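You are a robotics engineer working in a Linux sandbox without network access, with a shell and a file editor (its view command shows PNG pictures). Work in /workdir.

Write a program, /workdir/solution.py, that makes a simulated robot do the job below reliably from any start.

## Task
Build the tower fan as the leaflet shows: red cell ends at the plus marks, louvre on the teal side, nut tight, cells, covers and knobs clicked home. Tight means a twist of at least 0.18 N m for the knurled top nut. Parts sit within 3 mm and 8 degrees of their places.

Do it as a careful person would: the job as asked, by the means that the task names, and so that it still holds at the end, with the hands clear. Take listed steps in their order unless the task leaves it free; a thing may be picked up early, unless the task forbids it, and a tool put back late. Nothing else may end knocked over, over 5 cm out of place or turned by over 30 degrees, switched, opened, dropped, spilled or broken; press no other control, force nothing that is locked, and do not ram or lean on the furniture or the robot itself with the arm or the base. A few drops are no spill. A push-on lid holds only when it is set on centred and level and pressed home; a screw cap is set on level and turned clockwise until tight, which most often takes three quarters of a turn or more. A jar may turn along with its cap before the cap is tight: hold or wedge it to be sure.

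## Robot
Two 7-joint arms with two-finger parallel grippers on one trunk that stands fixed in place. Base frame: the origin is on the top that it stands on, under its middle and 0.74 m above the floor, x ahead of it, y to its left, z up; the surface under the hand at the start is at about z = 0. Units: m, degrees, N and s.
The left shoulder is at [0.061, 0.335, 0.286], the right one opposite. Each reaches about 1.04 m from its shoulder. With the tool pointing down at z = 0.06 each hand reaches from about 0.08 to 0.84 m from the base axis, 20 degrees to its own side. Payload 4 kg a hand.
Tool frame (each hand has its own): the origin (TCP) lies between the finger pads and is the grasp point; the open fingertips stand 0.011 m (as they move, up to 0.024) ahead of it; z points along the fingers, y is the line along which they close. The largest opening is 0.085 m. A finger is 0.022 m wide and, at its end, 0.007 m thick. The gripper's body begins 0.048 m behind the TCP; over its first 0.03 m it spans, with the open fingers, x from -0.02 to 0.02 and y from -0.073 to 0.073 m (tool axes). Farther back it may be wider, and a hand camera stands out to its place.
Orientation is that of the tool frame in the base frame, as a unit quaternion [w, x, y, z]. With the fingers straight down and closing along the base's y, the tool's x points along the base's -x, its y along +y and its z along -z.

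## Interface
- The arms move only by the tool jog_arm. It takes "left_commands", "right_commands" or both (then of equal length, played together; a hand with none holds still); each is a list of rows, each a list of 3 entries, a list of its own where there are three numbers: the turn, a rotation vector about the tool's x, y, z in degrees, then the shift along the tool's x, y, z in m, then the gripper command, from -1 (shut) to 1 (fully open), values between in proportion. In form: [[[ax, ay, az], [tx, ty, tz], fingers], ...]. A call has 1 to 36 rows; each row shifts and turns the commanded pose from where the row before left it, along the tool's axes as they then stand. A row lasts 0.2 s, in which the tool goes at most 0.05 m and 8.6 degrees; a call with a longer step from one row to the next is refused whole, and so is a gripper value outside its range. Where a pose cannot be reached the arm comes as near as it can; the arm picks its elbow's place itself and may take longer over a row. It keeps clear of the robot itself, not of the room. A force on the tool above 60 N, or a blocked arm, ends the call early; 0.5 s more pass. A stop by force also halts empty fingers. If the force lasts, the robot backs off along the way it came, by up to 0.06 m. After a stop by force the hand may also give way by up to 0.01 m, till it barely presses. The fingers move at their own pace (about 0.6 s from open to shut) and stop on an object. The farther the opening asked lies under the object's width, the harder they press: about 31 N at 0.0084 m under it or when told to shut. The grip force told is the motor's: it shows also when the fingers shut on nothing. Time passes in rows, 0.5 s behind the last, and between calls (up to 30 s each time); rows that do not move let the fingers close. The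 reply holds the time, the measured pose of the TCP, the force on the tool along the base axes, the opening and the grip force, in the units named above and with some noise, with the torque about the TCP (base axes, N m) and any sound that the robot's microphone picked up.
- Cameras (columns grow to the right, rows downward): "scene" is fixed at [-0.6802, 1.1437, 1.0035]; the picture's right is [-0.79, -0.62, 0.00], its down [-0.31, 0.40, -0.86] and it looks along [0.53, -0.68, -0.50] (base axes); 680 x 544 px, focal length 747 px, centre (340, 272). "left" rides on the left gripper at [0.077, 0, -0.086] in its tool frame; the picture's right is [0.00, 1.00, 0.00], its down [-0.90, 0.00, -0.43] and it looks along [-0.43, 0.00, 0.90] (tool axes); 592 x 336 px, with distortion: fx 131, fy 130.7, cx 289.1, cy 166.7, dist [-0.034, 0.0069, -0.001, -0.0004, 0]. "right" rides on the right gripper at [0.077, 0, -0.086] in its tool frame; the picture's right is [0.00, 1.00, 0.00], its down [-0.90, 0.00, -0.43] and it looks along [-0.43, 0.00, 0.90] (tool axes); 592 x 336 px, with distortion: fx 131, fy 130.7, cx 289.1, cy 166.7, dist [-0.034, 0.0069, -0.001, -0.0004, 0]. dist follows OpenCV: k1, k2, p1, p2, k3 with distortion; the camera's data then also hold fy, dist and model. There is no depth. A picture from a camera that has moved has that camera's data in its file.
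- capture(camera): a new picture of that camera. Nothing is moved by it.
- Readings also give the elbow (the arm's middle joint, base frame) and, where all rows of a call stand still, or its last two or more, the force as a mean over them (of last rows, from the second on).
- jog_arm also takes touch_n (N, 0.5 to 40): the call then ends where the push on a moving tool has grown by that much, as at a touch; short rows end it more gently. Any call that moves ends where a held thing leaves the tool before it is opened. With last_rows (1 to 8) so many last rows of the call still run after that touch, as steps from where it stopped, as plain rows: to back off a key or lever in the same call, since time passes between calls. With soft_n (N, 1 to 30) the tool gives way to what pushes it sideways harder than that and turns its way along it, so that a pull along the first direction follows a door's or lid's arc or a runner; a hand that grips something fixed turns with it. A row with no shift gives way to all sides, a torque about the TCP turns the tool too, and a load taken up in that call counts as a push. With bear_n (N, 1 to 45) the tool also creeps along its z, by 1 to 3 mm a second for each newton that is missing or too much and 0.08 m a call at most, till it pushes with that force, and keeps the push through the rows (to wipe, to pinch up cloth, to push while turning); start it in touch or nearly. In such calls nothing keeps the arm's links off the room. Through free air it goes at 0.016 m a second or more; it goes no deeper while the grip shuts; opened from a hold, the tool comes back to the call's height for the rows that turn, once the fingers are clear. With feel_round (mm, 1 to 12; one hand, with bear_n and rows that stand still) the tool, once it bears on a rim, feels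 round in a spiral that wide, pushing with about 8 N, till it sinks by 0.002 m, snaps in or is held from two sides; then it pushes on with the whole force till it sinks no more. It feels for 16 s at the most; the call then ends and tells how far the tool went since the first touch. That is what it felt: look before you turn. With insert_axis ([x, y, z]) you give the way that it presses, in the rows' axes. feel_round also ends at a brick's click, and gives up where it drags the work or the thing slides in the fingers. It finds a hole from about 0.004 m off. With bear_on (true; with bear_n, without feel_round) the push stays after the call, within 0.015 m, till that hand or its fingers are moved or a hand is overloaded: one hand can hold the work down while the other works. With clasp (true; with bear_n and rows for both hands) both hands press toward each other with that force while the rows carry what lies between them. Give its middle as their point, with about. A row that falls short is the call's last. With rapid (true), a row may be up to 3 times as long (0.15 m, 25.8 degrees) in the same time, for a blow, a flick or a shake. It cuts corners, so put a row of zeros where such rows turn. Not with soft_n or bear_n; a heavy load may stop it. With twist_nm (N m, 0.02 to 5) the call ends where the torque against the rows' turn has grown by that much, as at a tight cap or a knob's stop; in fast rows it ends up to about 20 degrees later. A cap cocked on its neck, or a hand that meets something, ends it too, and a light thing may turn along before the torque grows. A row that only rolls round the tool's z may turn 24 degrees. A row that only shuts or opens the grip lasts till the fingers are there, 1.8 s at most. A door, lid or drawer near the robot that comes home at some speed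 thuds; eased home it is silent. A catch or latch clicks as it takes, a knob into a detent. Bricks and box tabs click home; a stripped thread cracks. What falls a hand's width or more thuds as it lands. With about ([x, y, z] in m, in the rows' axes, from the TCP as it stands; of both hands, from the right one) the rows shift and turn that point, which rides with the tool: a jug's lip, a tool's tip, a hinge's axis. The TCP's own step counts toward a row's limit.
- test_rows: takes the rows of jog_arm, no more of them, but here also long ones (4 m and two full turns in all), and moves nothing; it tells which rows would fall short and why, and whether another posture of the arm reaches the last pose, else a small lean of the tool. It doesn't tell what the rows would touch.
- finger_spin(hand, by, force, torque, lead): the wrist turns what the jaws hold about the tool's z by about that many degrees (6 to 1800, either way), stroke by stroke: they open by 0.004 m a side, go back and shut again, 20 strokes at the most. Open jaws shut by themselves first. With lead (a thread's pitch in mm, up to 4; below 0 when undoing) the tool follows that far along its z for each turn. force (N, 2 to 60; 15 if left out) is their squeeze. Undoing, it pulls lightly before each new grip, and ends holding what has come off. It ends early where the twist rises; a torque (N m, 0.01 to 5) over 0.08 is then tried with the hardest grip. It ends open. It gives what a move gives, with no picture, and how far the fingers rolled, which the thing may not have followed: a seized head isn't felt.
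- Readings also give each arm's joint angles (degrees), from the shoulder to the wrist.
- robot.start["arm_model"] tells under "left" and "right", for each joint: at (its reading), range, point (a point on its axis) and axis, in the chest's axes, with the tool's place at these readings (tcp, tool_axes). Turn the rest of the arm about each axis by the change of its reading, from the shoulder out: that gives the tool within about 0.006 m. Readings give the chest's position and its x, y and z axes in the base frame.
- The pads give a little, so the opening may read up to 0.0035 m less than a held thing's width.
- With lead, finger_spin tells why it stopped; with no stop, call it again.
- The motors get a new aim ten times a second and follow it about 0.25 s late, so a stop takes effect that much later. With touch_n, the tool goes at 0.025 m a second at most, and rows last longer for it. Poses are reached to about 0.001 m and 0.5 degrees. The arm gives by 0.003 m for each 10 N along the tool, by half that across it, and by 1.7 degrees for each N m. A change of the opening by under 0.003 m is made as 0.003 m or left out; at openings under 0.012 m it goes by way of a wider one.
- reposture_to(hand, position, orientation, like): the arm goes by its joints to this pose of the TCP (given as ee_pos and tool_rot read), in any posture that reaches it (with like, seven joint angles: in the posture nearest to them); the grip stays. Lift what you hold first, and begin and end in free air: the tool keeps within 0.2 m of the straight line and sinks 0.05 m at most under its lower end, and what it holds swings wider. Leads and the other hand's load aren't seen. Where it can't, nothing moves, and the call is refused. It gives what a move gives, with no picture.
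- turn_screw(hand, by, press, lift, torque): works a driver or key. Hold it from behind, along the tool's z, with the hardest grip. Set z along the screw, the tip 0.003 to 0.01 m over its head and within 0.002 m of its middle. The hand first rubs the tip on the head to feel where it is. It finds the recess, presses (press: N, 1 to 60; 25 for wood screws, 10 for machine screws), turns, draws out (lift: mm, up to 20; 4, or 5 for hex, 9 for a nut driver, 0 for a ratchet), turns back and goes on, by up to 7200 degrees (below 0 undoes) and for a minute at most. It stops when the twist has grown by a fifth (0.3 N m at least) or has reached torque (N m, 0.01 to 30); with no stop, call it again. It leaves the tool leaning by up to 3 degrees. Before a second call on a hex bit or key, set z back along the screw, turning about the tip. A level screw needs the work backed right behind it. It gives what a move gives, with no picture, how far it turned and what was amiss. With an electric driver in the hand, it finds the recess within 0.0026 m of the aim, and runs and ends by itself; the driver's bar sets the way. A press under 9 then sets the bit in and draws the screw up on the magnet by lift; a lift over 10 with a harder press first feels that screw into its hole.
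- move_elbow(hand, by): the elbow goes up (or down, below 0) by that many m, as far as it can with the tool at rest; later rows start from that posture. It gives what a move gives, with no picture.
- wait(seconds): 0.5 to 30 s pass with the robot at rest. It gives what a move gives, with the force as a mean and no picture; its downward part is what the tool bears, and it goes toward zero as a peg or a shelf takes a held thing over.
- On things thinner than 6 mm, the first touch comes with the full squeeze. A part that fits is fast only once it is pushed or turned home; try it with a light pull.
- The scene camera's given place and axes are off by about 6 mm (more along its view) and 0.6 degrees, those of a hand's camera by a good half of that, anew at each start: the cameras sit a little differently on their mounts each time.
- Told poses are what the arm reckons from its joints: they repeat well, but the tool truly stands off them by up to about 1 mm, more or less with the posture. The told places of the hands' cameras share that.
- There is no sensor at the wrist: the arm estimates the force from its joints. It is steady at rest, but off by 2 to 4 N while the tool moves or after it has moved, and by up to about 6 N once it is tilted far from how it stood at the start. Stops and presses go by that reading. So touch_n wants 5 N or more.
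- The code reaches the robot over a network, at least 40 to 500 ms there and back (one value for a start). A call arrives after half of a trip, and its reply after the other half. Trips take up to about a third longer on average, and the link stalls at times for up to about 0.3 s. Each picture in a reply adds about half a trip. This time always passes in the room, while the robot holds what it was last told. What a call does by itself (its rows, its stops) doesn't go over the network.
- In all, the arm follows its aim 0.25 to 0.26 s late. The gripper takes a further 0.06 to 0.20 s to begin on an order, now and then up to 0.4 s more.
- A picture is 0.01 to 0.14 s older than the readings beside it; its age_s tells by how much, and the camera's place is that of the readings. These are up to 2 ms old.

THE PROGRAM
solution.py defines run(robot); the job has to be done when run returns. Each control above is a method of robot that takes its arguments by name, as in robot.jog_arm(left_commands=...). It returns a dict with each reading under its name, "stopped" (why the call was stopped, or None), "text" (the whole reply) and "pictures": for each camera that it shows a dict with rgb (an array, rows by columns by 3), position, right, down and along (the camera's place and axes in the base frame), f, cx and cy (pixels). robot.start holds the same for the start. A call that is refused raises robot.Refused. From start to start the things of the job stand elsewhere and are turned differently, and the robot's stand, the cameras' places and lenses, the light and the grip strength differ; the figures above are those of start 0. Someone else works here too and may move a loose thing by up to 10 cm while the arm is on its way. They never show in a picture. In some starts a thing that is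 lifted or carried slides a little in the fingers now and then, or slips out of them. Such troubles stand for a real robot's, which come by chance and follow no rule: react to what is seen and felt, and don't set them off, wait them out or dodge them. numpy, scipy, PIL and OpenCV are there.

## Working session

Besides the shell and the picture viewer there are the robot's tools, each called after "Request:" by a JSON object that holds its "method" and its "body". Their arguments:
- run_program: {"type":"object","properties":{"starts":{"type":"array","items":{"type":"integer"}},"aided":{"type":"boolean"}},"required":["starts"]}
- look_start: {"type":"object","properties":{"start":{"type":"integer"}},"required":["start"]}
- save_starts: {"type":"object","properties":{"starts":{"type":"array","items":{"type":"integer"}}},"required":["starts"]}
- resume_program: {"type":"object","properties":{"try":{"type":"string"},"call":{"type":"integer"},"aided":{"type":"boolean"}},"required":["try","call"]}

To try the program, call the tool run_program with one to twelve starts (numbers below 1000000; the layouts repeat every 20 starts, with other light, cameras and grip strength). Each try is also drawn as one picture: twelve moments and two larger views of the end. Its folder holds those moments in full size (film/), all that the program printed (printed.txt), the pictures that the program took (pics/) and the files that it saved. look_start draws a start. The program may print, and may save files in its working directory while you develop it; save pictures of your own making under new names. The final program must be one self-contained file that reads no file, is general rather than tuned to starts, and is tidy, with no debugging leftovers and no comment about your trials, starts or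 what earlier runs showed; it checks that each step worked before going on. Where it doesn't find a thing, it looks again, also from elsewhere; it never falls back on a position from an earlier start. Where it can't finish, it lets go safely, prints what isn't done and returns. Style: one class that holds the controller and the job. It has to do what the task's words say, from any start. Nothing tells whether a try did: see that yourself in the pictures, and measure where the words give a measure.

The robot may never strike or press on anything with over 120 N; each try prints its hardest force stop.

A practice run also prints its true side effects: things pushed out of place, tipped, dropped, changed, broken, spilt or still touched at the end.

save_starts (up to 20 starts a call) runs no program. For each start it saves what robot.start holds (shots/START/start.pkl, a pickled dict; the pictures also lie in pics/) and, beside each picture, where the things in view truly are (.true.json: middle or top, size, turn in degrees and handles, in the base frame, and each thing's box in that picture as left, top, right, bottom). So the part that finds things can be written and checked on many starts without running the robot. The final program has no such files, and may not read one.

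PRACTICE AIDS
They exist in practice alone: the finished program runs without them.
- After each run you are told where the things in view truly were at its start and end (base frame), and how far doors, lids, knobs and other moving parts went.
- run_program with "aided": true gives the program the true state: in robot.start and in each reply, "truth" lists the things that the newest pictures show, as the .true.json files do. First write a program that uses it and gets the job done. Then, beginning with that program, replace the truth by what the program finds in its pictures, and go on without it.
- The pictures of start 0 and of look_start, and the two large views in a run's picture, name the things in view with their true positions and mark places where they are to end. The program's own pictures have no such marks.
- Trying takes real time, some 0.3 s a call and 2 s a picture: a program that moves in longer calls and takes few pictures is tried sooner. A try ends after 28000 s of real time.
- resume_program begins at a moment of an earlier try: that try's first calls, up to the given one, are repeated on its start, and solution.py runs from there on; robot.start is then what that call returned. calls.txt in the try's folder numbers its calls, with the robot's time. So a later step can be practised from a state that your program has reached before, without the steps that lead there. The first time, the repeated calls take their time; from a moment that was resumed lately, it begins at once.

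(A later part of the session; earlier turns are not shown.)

Request:
{"method": "run_program", "body": {"starts": [22,23,24,25,26,27,29,30,32,33,36,37], "aided": true}}

```text
start 22: the program ran to its end; ended at 104 s after 51 calls; force stops 0; side effects: none; picture: runs/010_start22/film.png
truly, at the start (base frame, m): tower base middle [0.28, -0.201, 0.076], turned -179.0 degrees; ring motor middle [0.347, 0.082, 0.009], turned -107.0 degrees; top plate middle [0.286, -0.341, 0.011], turned -177.0 degrees; impeller drum middle [0.418, -0.123, 0.016], turned 129.0 degrees; impeller drum middle [0.336, 0.152, 0.016], turned 174.0 degrees; impeller drum middle [0.404, 0.004, 0.016], turned -105.0 degrees; grooved side middle [0.273, -0.442, 0.065], turned 104.0 degrees; grooved side middle [0.286, -0.49, 0.065], turned -76.0 degrees; slatted louvre middle [0.285, -0.574, 0.065], turned -76.0 degrees; intake mesh middle [0.332, -0.562, 0.065], turned -76.0 degrees; knurled top nut middle [0.127, -0.495, 0.01], turned 22.0 degrees; tower cell middle [0.154, -0.014, 0.009], turned 137.0 degrees; cell cover middle [0.061, 0.112, 0.011], turned -98.0 degrees; fluted knob middle [0.195, -0.609, 0.007], turned 85.0 degrees; tower cell middle [0.251, 0.039, 0.009], turned 89.0 degrees; cell cover middle [0.177, 0.16, 0.011], turned 72.0 degrees
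truly, at the end (base frame, m): tower base middle [0.28, -0.201, 0.076], turned -179.0 degrees; ring motor middle [0.347, 0.082, 0.009], turned -107.0 degrees; top plate middle [0.286, -0.341, 0.011], turned -177.0 degrees; impeller drum middle [0.418, -0.123, 0.016], turned 129.0 degrees; impeller drum middle [0.336, 0.152, 0.016], turned 174.0 degrees; impeller drum middle [0.404, 0.004, 0.016], turned -105.0 degrees; grooved side middle [0.273, -0.442, 0.065], turned 104.0 degrees; grooved side middle [0.286, -0.49, 0.065], turned -76.0 degrees; slatted louvre middle [0.285, -0.574, 0.065], turned -76.0 degrees; intake mesh middle [0.332, -0.562, 0.065], turned -76.0 degrees; knurled top nut middle [0.127, -0.495, 0.01], turned 22.0 degrees; tower cell middle [0.154, -0.014, 0.009], turned 137.0 degrees; cell cover middle [0.061, 0.112, 0.011], turned -98.0 degrees; fluted knob middle [0.195, -0.609, 0.007], turned 85.0 degrees; tower cell middle [0.251, 0.039, 0.009], turned 89.0 degrees; cell cover middle [0.177, 0.16, 0.011], turned 72.0 degrees

start 23: the program ran to its end; ended at 114 s after 53 calls; force stops 0; side effects: none; picture: runs/010_start23/film.png
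truly, at the start (base frame, m): tower base middle [0.333, -0.246, 0.076], turned 179.0 degrees; ring motor middle [0.353, -0.04, 0.009], turned -158.0 degrees; top plate middle [0.18, -0.319, 0.011], turned 9.0 degrees; impeller drum middle [0.213, -0.221, 0.016], turned 39.0 degrees; impeller drum middle [0.26, 0.084, 0.016], turned 115.0 degrees; impeller drum middle [0.126, -0.078, 0.016], turned -84.0 degrees; grooved side middle [0.31, -0.367, 0.065], turned 108.0 degrees; grooved side middle [0.326, -0.415, 0.065], turned -72.0 degrees; slatted louvre middle [0.331, -0.498, 0.065], turned -72.0 degrees; intake mesh middle [0.377, -0.483, 0.065], turned -72.0 degrees; knurled top nut middle [0.15, -0.469, 0.01], turned -52.0 degrees; tower cell middle [0.272, -0.066, 0.009], turned 5.0 degrees; cell cover middle [0.105, 0.128, 0.011], turned 114.0 degrees; fluted knob middle [0.209, -0.581, 0.007], turned -178.0 degrees; tower cell middle [0.219, 0.032, 0.009], turned 178.0 degrees; cell cover middle [0.351, 0.172, 0.011], turned 97.0 degrees
truly, at the end (base frame, m): tower base middle [0.333, -0.246, 0.076], turned 179.0 degrees; ring motor middle [0.353, -0.04, 0.009], turned -158.0 degrees; top plate middle [0.18, -0.319, 0.011], turned 9.0 degrees; impeller drum middle [0.213, -0.221, 0.016], turned 39.0 degrees; impeller drum middle [0.26, 0.084, 0.016], turned 115.0 degrees; impeller drum middle [0.126, -0.078, 0.016], turned -84.0 degrees; grooved side middle [0.31, -0.367, 0.065], turned 108.0 degrees; grooved side middle [0.326, -0.415, 0.065], turned -72.0 degrees; slatted louvre middle [0.331, -0.498, 0.065], turned -72.0 degrees; intake mesh middle [0.377, -0.483, 0.065], turned -72.0 degrees; knurled top nut middle [0.15, -0.469, 0.01], turned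 -52.0 degrees; tower cell middle [0.272, -0.066, 0.009], turned 5.0 degrees; cell cover middle [0.105, 0.128, 0.011], turned 114.0 degrees; tower cell middle [0.219, 0.032, 0.009], turned 178.0 degrees; cell cover middle [0.351, 0.172, 0.011], turned 97.0 degrees; fluted knob middle [0.315, -0.692, 0.007], turned -148.0 degrees

start 24: the program ran to its end; ended at 120 s after 53 calls; force stops 0; side effects: none; picture: runs/010_start24/film.png
truly, at the start (base frame, m): tower base middle [0.217, -0.185, 0.076], turned 169.0 degrees; ring motor middle [0.367, -0.19, 0.009], turned -141.0 degrees; top plate middle [0.074, -0.567, 0.011], turned -121.0 degrees; impeller drum middle [0.342, 0.206, 0.016], turned -101.0 degrees; impeller drum middle [0.215, 0.324, 0.016], turned -114.0 degrees; impeller drum middle [0.421, 0.381, 0.016], turned -134.0 degrees; grooved side middle [0.35, -0.328, 0.065], turned 119.0 degrees; grooved side middle [0.374, -0.372, 0.065], turned -61.0 degrees; slatted louvre middle [0.394, -0.453, 0.065], turned -61.0 degrees; intake mesh middle [0.436, -0.43, 0.065], turned -61.0 degrees; knurled top nut middle [0.122, -0.382, 0.01], turned -11.0 degrees; tower cell middle [0.035, 0.111, 0.009], turned -144.0 degrees; cell cover middle [0.282, 0.109, 0.011], turned -105.0 degrees; fluted knob middle [0.18, -0.45, 0.007], turned -158.0 degrees; tower cell middle [0.244, -0.007, 0.009], turned -99.0 degrees; cell cover middle [0.2, 0.193, 0.011], turned -52.0 degrees
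truly, at the end (base frame, m): tower base middle [0.217, -0.185, 0.076], turned 169.0 degrees; ring motor middle [0.367, -0.19, 0.009], turned -141.0 degrees; top plate middle [0.074, -0.567, 0.011], turned -121.0 degrees; impeller drum middle [0.342, 0.206, 0.016], turned -101.0 degrees; impeller drum middle [0.215, 0.324, 0.016], turned -114.0 degrees; impeller drum middle [0.421, 0.381, 0.016], turned -134.0 degrees; grooved side middle [0.35, -0.328, 0.065], turned 119.0 degrees; grooved side middle [0.374, -0.372, 0.065], turned -61.0 degrees; slatted louvre middle [0.394, -0.453, 0.065], turned -61.0 degrees; intake mesh middle [0.436, -0.43, 0.065], turned -61.0 degrees; knurled top nut middle [0.122, -0.382, 0.01], turned -11.0 degrees; tower cell middle [0.035, 0.111, 0.009], turned -144.0 degrees; cell cover middle [0.282, 0.109, 0.011], turned -105.0 degrees; fluted knob middle [0.18, -0.45, 0.007], turned -158.0 degrees; tower cell middle [0.244, -0.007, 0.009], turned -99.0 degrees; cell cover middle [0.2, 0.193, 0.011], turned -52.0 degrees

start 25: the program ran to its end; ended at 103 s after 53 calls; force stops 0; side effects: none; picture: runs/010_start25/film.png
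truly, at the start (base frame, m): tower base middle [0.16, 0.014, 0.076], turned 119.0 degrees; ring motor middle [0.28, -0.05, 0.009], turned -88.0 degrees; top plate middle [0.16, -0.163, 0.011], turned -119.0 degrees; impeller drum middle [0.388, 0.131, 0.016], turned 65.0 degrees; impeller drum middle [0.37, -0.179, 0.016], turned -60.0 degrees; impeller drum middle [0.345, 0.286, 0.016], turned 161.0 degrees; grooved side middle [0.344, -0.267, 0.065], turned 86.0 degrees; grooved side middle [0.341, -0.317, 0.065], turned -94.0 degrees; slatted louvre middle [0.313, -0.396, 0.065], turned -94.0 degrees; intake mesh middle [0.361, -0.399, 0.065], turned -94.0 degrees; knurled top nut middle [0.254, -0.371, 0.01], turned -131.0 degrees; tower cell middle [0.086, 0.157, 0.009], turned -98.0 degrees; cell cover middle [0.227, 0.156, 0.011], turned -99.0 degrees; tower cell middle [0.288, 0.127, 0.009], turned 73.0 degrees; cell cover middle [0.222, 0.278, 0.011], turned 120.0 degrees; fluted knob middle [0.256, -0.432, 0.007], turned -119.0 degrees
truly, at the end (base frame, m): tower base middle [0.16, 0.014, 0.076], turned 119.0 degrees; ring motor middle [0.28, -0.05, 0.009], turned -88.0 degrees; top plate middle [0.16, -0.163, 0.011], turned -119.0 degrees; impeller drum middle [0.388, 0.131, 0.016], turned 65.0 degrees; impeller drum middle [0.37, -0.179, 0.016], turned -60.0 degrees; impeller drum middle [0.345, 0.286, 0.016], turned 161.0 degrees; grooved side middle [0.344, -0.267, 0.065], turned 86.0 degrees; grooved side middle [0.341, -0.317, 0.065], turned -94.0 degrees; slatted louvre middle [0.313, -0.396, 0.065], turned -94.0 degrees; intake mesh middle [0.361, -0.399, 0.065], turned -94.0 degrees; knurled top nut middle [0.254, -0.371, 0.01], turned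 -131.0 degrees; tower cell middle [0.086, 0.157, 0.009], turned -98.0 degrees; cell cover middle [0.227, 0.156, 0.011], turned -99.0 degrees; tower cell middle [0.288, 0.127, 0.009], turned 73.0 degrees; cell cover middle [0.222, 0.278, 0.011], turned 120.0 degrees; fluted knob middle [0.256, -0.432, 0.007], turned -119.0 degrees

start 26: the program ran to its end; ended at 113 s after 51 calls; force stops 0; side effects: none; picture: runs/010_start26/film.png
truly, at the start (base frame, m): tower base middle [0.257, -0.153, 0.076], turned -140.0 degrees; ring motor middle [0.111, -0.25, 0.009], turned -169.0 degrees; top plate middle [0.423, -0.318, 0.011], turned -97.0 degrees; impeller drum middle [0.048, -0.098, 0.016], turned 157.0 degrees; impeller drum middle [0.318, -0.326, 0.016], turned -70.0 degrees; impeller drum middle [0.262, 0.065, 0.016], turned 16.0 degrees; grooved side middle [0.349, -0.449, 0.065], turned 110.0 degrees; grooved side middle [0.366, -0.496, 0.065], turned -70.0 degrees; slatted louvre middle [0.373, -0.58, 0.065], turned -70.0 degrees; intake mesh middle [0.418, -0.564, 0.065], turned -70.0 degrees; knurled top nut middle [0.255, -0.472, 0.01], turned -151.0 degrees; tower cell middle [0.149, 0.031, 0.009], turned 106.0 degrees; cell cover middle [0.1, 0.177, 0.011], turned 26.0 degrees; fluted knob middle [0.176, -0.452, 0.007], turned -135.0 degrees; tower cell middle [0.391, -0.032, 0.009], turned -129.0 degrees; cell cover middle [0.343, 0.134, 0.011], turned -72.0 degrees
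truly, at the end (base frame, m): tower base middle [0.257, -0.153, 0.076], turned -140.0 degrees; ring motor middle [0.111, -0.25, 0.009], turned -169.0 degrees; top plate middle [0.423, -0.318, 0.011], turned -97.0 degrees; impeller drum middle [0.048, -0.098, 0.016], turned 157.0 degrees; impeller drum middle [0.318, -0.326, 0.016], turned -70.0 degrees; impeller drum middle [0.262, 0.065, 0.016], turned 16.0 degrees; grooved side middle [0.349, -0.449, 0.065], turned 110.0 degrees; grooved side middle [0.366, -0.496, 0.065], turned -70.0 degrees; slatted louvre middle [0.373, -0.58, 0.065], turned -70.0 degrees; intake mesh middle [0.418, -0.564, 0.065], turned -70.0 degrees; knurled top nut middle [0.255, -0.472, 0.01], turned -151.0 degrees; tower cell middle [0.149, 0.031, 0.009], turned 106.0 degrees; cell cover middle [0.1, 0.177, 0.011], turned 26.0 degrees; fluted knob middle [0.176, -0.452, 0.007], turned -135.0 degrees; tower cell middle [0.391, -0.032, 0.009], turned -129.0 degrees; cell cover middle [0.343, 0.134, 0.011], turned -72.0 degrees

start 27: the program ran to its end; ended at 107 s after 52 calls; force stops 0; side effects: none; picture: runs/010_start27/film.png
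truly, at the start (base frame, m): tower base middle [0.155, -0.185, 0.076], turned 18.0 degrees; ring motor middle [0.095, 0.009, 0.009], turned -162.0 degrees; top plate middle [0.231, -0.489, 0.011], turned 23.0 degrees; impeller drum middle [0.433, -0.056, 0.016], turned 64.0 degrees; impeller drum middle [0.295, -0.145, 0.016], turned -177.0 degrees; impeller drum middle [0.271, 0.239, 0.016], turned -128.0 degrees; grooved side middle [0.365, -0.287, 0.065], turned 93.0 degrees; grooved side middle [0.367, -0.337, 0.065], turned -87.0 degrees; slatted louvre middle [0.35, -0.419, 0.065], turned -87.0 degrees; intake mesh middle [0.398, -0.417, 0.065], turned -87.0 degrees; knurled top nut middle [0.071, -0.462, 0.01], turned -73.0 degrees; tower cell middle [0.158, -0.039, 0.009], turned -68.0 degrees; cell cover middle [0.194, 0.149, 0.011], turned 83.0 degrees; fluted knob middle [0.169, -0.653, 0.007], turned -180.0 degrees; tower cell middle [0.24, -0.055, 0.009], turned -129.0 degrees; cell cover middle [0.326, 0.113, 0.011], turned 101.0 degrees
truly, at the end (base frame, m): tower base middle [0.155, -0.185, 0.076], turned 18.0 degrees; ring motor middle [0.095, 0.009, 0.009], turned -162.0 degrees; top plate middle [0.231, -0.489, 0.011], turned 23.0 degrees; impeller drum middle [0.433, -0.056, 0.016], turned 64.0 degrees; impeller drum middle [0.295, -0.145, 0.016], turned -177.0 degrees; impeller drum middle [0.271, 0.239, 0.016], turned -128.0 degrees; grooved side middle [0.365, -0.287, 0.065], turned 93.0 degrees; grooved side middle [0.367, -0.337, 0.065], turned -87.0 degrees; slatted louvre middle [0.35, -0.419, 0.065], turned -87.0 degrees; intake mesh middle [0.398, -0.417, 0.065], turned -87.0 degrees; knurled top nut middle [0.071, -0.462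, 0.01], turned -73.0 degrees; tower cell middle [0.158, -0.039, 0.009], turned -68.0 degrees; cell cover middle [0.194, 0.149, 0.011], turned 83.0 degrees; fluted knob middle [0.169, -0.653, 0.007], turned -180.0 degrees; tower cell middle [0.24, -0.055, 0.009], turned -129.0 degrees; cell cover middle [0.326, 0.113, 0.011], turned 101.0 degrees

start 29: the program ran to its end; ended at 101 s after 53 calls; force stops 0; side effects: none; picture: runs/010_start29/film.png
truly, at the start (base frame, m): tower base middle [0.198, -0.208, 0.076], turned 67.0 degrees; ring motor middle [0.41, -0.155, 0.009], turned 159.0 degrees; top plate middle [0.221, -0.413, 0.011], turned 4.0 degrees; impeller drum middle [0.253, 0.093, 0.016], turned -1.0 degrees; impeller drum middle [0.048, 0.155, 0.016], turned -73.0 degrees; impeller drum middle [0.36, 0.27, 0.016], turned 121.0 degrees; grooved side middle [0.402, -0.336, 0.065], turned 63.0 degrees; grooved side middle [0.379, -0.381, 0.065], turned -117.0 degrees; slatted louvre middle [0.323, -0.443, 0.065], turned -117.0 degrees; intake mesh middle [0.365, -0.465, 0.065], turned -117.0 degrees; knurled top nut middle [0.207, -0.531, 0.01], turned -54.0 degrees; tower cell middle [0.086, -0.087, 0.009], turned 21.0 degrees; cell cover middle [0.138, 0.063, 0.011], turned -39.0 degrees; fluted knob middle [0.261, -0.574, 0.007], turned 96.0 degrees; tower cell middle [0.236, -0.04, 0.009], turned -116.0 degrees; cell cover middle [0.275, 0.179, 0.011], turned 90.0 degrees
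truly, at the end (base frame, m): tower base middle [0.198, -0.208, 0.076], turned 67.0 degrees; ring motor middle [0.41, -0.155, 0.009], turned 159.0 degrees; top plate middle [0.221, -0.413, 0.011], turned 4.0 degrees; impeller drum middle [0.253, 0.093, 0.016], turned -1.0 degrees; impeller drum middle [0.048, 0.155, 0.016], turned -73.0 degrees; impeller drum middle [0.36, 0.27, 0.016], turned 121.0 degrees; grooved side middle [0.402, -0.336, 0.065], turned 63.0 degrees; grooved side middle [0.379, -0.381, 0.065], turned -117.0 degrees; slatted louvre middle [0.323, -0.443, 0.065], turned -117.0 degrees; intake mesh middle [0.365, -0.465, 0.065], turned -117.0 degrees; knurled top nut middle [0.207, -0.531, 0.01], turned -54.0 degrees; tower cell middle [0.086, -0.087, 0.009], turned 21.0 degrees; cell cover middle [0.138, 0.063, 0.011], turned -39.0 degrees; tower cell middle [0.236, -0.04, 0.009], turned -116.0 degrees; cell cover middle [0.275, 0.179, 0.011], turned 90.0 degrees; fluted knob middle [0.286, -0.658, 0.007], turned -12.0 degrees

start 30: the program ran to its end; ended at 107 s after 51 calls; force stops 0; side effects: none; picture: runs/010_start30/film.png
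truly, at the start (base frame, m): tower base middle [0.196, 0.023, 0.076], turned -28.0 degrees; ring motor middle [0.111, -0.216, 0.009], turned 176.0 degrees; top plate middle [0.214, -0.206, 0.011], turned 156.0 degrees; impeller drum middle [0.384, 0.079, 0.016], turned -66.0 degrees; impeller drum middle [0.148, 0.322, 0.016], turned -127.0 degrees; impeller drum middle [0.063, 0.224, 0.016], turned -145.0 degrees; grooved side middle [0.303, -0.307, 0.065], turned 117.0 degrees; grooved side middle [0.326, -0.351, 0.065], turned -63.0 degrees; slatted louvre middle [0.344, -0.433, 0.065], turned -63.0 degrees; intake mesh middle [0.386, -0.411, 0.065], turned -63.0 degrees; knurled top nut middle [0.051, -0.244, 0.01], turned -90.0 degrees; tower cell middle [-0.002, 0.177, 0.009], turned -64.0 degrees; cell cover middle [0.154, 0.23, 0.011], turned 111.0 degrees; fluted knob middle [0.159, -0.338, 0.007], turned -34.0 degrees; tower cell middle [0.253, 0.175, 0.009], turned -95.0 degrees; cell cover middle [0.197, 0.407, 0.011], turned 166.0 degrees
truly, at the end (base frame, m): tower base middle [0.196, 0.023, 0.076], turned -28.0 degrees; ring motor middle [0.111, -0.216, 0.009], turned 176.0 degrees; top plate middle [0.214, -0.206, 0.011], turned 156.0 degrees; impeller drum middle [0.384, 0.079, 0.016], turned -66.0 degrees; impeller drum middle [0.148, 0.322, 0.016], turned -127.0 degrees; impeller drum middle [0.063, 0.224, 0.016], turned -145.0 degrees; grooved side middle [0.303, -0.307, 0.065], turned 117.0 degrees; grooved side middle [0.326, -0.351, 0.065], turned -63.0 degrees; slatted louvre middle [0.344, -0.433, 0.065], turned -63.0 degrees; intake mesh middle [0.386, -0.411, 0.065], turned -63.0 degrees; knurled top nut middle [0.051, -0.244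, 0.01], turned -90.0 degrees; tower cell middle [-0.002, 0.177, 0.009], turned -64.0 degrees; cell cover middle [0.154, 0.23, 0.011], turned 111.0 degrees; fluted knob middle [0.159, -0.338, 0.007], turned -34.0 degrees; tower cell middle [0.253, 0.175, 0.009], turned -95.0 degrees; cell cover middle [0.197, 0.407, 0.011], turned 166.0 degrees

start 32: the program ran to its end; ended at 112 s after 53 calls; force stops 0; side effects: none; picture: runs/010_start32/film.png
truly, at the start (base frame, m): tower base middle [0.251, 0.043, 0.076], turned 118.0 degrees; ring motor middle [0.145, 0.233, 0.009], turned 1.0 degrees; top plate middle [0.14, -0.189, 0.011], turned -96.0 degrees; impeller drum middle [0.185, 0.311, 0.016], turned 175.0 degrees; impeller drum middle [0.331, 0.51, 0.016], turned -145.0 degrees; impeller drum middle [0.029, 0.167, 0.016], turned -178.0 degrees; grooved side middle [0.314, -0.14, 0.065], turned 92.0 degrees; grooved side middle [0.316, -0.19, 0.065], turned -88.0 degrees; slatted louvre middle [0.297, -0.272, 0.065], turned -88.0 degrees; intake mesh middle [0.345, -0.27, 0.065], turned -88.0 degrees; knurled top nut middle [0.207, -0.237, 0.01], turned 22.0 degrees; tower cell middle [0.185, 0.16, 0.009], turned -27.0 degrees; cell cover middle [0.152, 0.432, 0.011], turned -156.0 degrees; fluted knob middle [0.1, -0.269, 0.007], turned -152.0 degrees; tower cell middle [0.298, 0.241, 0.009], turned -91.0 degrees; cell cover middle [0.335, 0.338, 0.011], turned -126.0 degrees
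truly, at the end (base frame, m): tower base middle [0.251, 0.043, 0.076], turned 118.0 degrees; ring motor middle [0.145, 0.233, 0.009], turned 1.0 degrees; top plate middle [0.14, -0.189, 0.011], turned -96.0 degrees; impeller drum middle [0.185, 0.311, 0.016], turned 175.0 degrees; impeller drum middle [0.331, 0.51, 0.016], turned -145.0 degrees; impeller drum middle [0.029, 0.167, 0.016], turned -178.0 degrees; grooved side middle [0.314, -0.14, 0.065], turned 92.0 degrees; grooved side middle [0.316, -0.19, 0.065], turned -88.0 degrees; slatted louvre middle [0.297, -0.272, 0.065], turned -88.0 degrees; intake mesh middle [0.345, -0.27, 0.065], turned -88.0 degrees; knurled top nut middle [0.207, -0.237, 0.01], turned 22.0 degrees; tower cell middle [0.185, 0.16, 0.009], turned -27.0 degrees; cell cover middle [0.152, 0.432, 0.011], turned -156.0 degrees; tower cell middle [0.298, 0.241, 0.009], turned -91.0 degrees; cell cover middle [0.335, 0.338, 0.011], turned -126.0 degrees; fluted knob middle [0.214, -0.375, 0.007], turned -28.0 degrees

start 33: the program ran to its end; ended at 106 s after 54 calls; force stops 0; side effects: none; picture: runs/010_start33/film.png
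truly, at the start (base frame, m): tower base middle [0.25, -0.214, 0.076], turned 101.0 degrees; ring motor middle [0.182, -0.333, 0.009], turned 170.0 degrees; top plate middle [0.389, -0.289, 0.011], turned -170.0 degrees; impeller drum middle [0.403, -0.206, 0.016], turned -9.0 degrees; impeller drum middle [0.393, -0.131, 0.016], turned 162.0 degrees; impeller drum middle [0.311, 0.024, 0.016], turned 107.0 degrees; grooved side middle [0.328, -0.402, 0.065], turned 91.0 degrees; grooved side middle [0.329, -0.452, 0.065], turned -89.0 degrees; slatted louvre middle [0.309, -0.533, 0.065], turned -89.0 degrees; intake mesh middle [0.357, -0.533, 0.065], turned -89.0 degrees; knurled top nut middle [0.188, -0.507, 0.01], turned 144.0 degrees; tower cell middle [0.091, -0.063, 0.009], turned -150.0 degrees; cell cover middle [0.194, 0.036, 0.011], turned -30.0 degrees; fluted knob middle [0.118, -0.553, 0.007], turned -61.0 degrees; tower cell middle [0.312, -0.088, 0.009], turned 73.0 degrees; cell cover middle [0.342, 0.14, 0.011], turned 13.0 degrees
truly, at the end (base frame, m): tower base middle [0.25, -0.214, 0.076], turned 101.0 degrees; ring motor middle [0.182, -0.333, 0.009], turned 170.0 degrees; top plate middle [0.389, -0.289, 0.011], turned -170.0 degrees; impeller drum middle [0.403, -0.206, 0.016], turned -9.0 degrees; impeller drum middle [0.393, -0.131, 0.016], turned 162.0 degrees; impeller drum middle [0.311, 0.024, 0.016], turned 107.0 degrees; grooved side middle [0.328, -0.402, 0.065], turned 91.0 degrees; grooved side middle [0.329, -0.452, 0.065], turned -89.0 degrees; slatted louvre middle [0.309, -0.533, 0.065], turned -89.0 degrees; intake mesh middle [0.357, -0.533, 0.065], turned -89.0 degrees; knurled top nut middle [0.188, -0.507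, 0.01], turned 144.0 degrees; tower cell middle [0.091, -0.063, 0.009], turned -150.0 degrees; cell cover middle [0.194, 0.036, 0.011], turned -30.0 degrees; fluted knob middle [0.118, -0.553, 0.007], turned -61.0 degrees; tower cell middle [0.312, -0.088, 0.009], turned 73.0 degrees; cell cover middle [0.342, 0.14, 0.011], turned 13.0 degrees

start 36: the program ran to its end; ended at 104 s after 52 calls; force stops 0; side effects: none; picture: runs/010_start36/film.png
truly, at the start (base frame, m): tower base middle [0.19, -0.077, 0.076], turned 86.0 degrees; ring motor middle [0.342, 0.161, 0.009], turned -9.0 degrees; top plate middle [0.347, -0.214, 0.011], turned 72.0 degrees; impeller drum middle [0.19, 0.056, 0.016], turned 38.0 degrees; impeller drum middle [0.367, 0.066, 0.016], turned -89.0 degrees; impeller drum middle [0.085, 0.147, 0.016], turned 177.0 degrees; grooved side middle [0.383, -0.336, 0.065], turned 68.0 degrees; grooved side middle [0.364, -0.383, 0.065], turned -112.0 degrees; slatted louvre middle [0.313, -0.449, 0.065], turned -112.0 degrees; intake mesh middle [0.358, -0.468, 0.065], turned -112.0 degrees; knurled top nut middle [-0.031, -0.326, 0.01], turned -33.0 degrees; tower cell middle [0.198, 0.131, 0.009], turned -15.0 degrees; cell cover middle [0.201, 0.208, 0.011], turned 121.0 degrees; tower cell middle [0.315, -0.019, 0.009], turned 103.0 degrees; cell cover middle [0.371, 0.291, 0.011], turned -97.0 degrees; fluted knob middle [0.363, -0.54, 0.007], turned -122.0 degrees
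truly, at the end (base frame, m): tower base middle [0.19, -0.077, 0.076], turned 86.0 degrees; ring motor middle [0.342, 0.161, 0.009], turned -9.0 degrees; top plate middle [0.347, -0.214, 0.011], turned 72.0 degrees; impeller drum middle [0.19, 0.056, 0.016], turned 38.0 degrees; impeller drum middle [0.367, 0.066, 0.016], turned -89.0 degrees; impeller drum middle [0.085, 0.147, 0.016], turned 177.0 degrees; grooved side middle [0.383, -0.336, 0.065], turned 68.0 degrees; grooved side middle [0.364, -0.383, 0.065], turned -112.0 degrees; slatted louvre middle [0.313, -0.449, 0.065], turned -112.0 degrees; intake mesh middle [0.358, -0.468, 0.065], turned -112.0 degrees; knurled top nut middle [-0.031, -0.326, 0.01], turned -33.0 degrees; tower cell middle [0.198, 0.131, 0.009], turned -15.0 degrees; cell cover middle [0.201, 0.208, 0.011], turned 121.0 degrees; fluted knob middle [0.137, -0.33, 0.007], turned -130.0 degrees; tower cell middle [0.315, -0.019, 0.009], turned 103.0 degrees; cell cover middle [0.371, 0.291, 0.011], turned -97.0 degrees

start 37: the program ran to its end; ended at 112 s after 54 calls; force stops 0; side effects: none; picture: runs/010_start37/film.png
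truly, at the start (base frame, m): tower base middle [0.378, -0.202, 0.076], turned -17.0 degrees; ring motor middle [0.264, -0.091, 0.009], turned 166.0 degrees; top plate middle [0.383, -0.52, 0.011], turned 32.0 degrees; impeller drum middle [0.219, 0.168, 0.016], turned 43.0 degrees; impeller drum middle [0.351, 0.02, 0.016], turned -164.0 degrees; impeller drum middle [0.129, -0.024, 0.016], turned -151.0 degrees; grooved side middle [0.275, -0.428, 0.065], turned 85.0 degrees; grooved side middle [0.27, -0.477, 0.065], turned -95.0 degrees; slatted louvre middle [0.242, -0.556, 0.065], turned -95.0 degrees; intake mesh middle [0.29, -0.56, 0.065], turned -95.0 degrees; knurled top nut middle [0.133, -0.469, 0.01], turned -17.0 degrees; tower cell middle [0.203, -0.217, 0.009], turned -42.0 degrees; cell cover middle [0.122, 0.128, 0.011], turned -72.0 degrees; fluted knob middle [0.078, -0.449, 0.007], turned -66.0 degrees; tower cell middle [0.206, 0.002, 0.009], turned -60.0 degrees; cell cover middle [0.282, 0.093, 0.011], turned 91.0 degrees
truly, at the end (base frame, m): tower base middle [0.378, -0.202, 0.076], turned -17.0 degrees; ring motor middle [0.264, -0.091, 0.009], turned 166.0 degrees; top plate middle [0.383, -0.52, 0.011], turned 32.0 degrees; impeller drum middle [0.219, 0.168, 0.016], turned 43.0 degrees; impeller drum middle [0.351, 0.02, 0.016], turned -164.0 degrees; impeller drum middle [0.129, -0.024, 0.016], turned -151.0 degrees; grooved side middle [0.275, -0.428, 0.065], turned 85.0 degrees; grooved side middle [0.27, -0.477, 0.065], turned -95.0 degrees; slatted louvre middle [0.242, -0.556, 0.065], turned -95.0 degrees; intake mesh middle [0.29, -0.56, 0.065], turned -95.0 degrees; knurled top nut middle [0.133, -0.469, 0.01], turned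 -17.0 degrees; tower cell middle [0.203, -0.217, 0.009], turned -42.0 degrees; cell cover middle [0.122, 0.128, 0.011], turned -72.0 degrees; fluted knob middle [0.078, -0.449, 0.007], turned -66.0 degrees; tower cell middle [0.206, 0.002, 0.009], turned -60.0 degrees; fluted knob middle [0.246, -0.648, 0.007], turned -50.0 degrees
```

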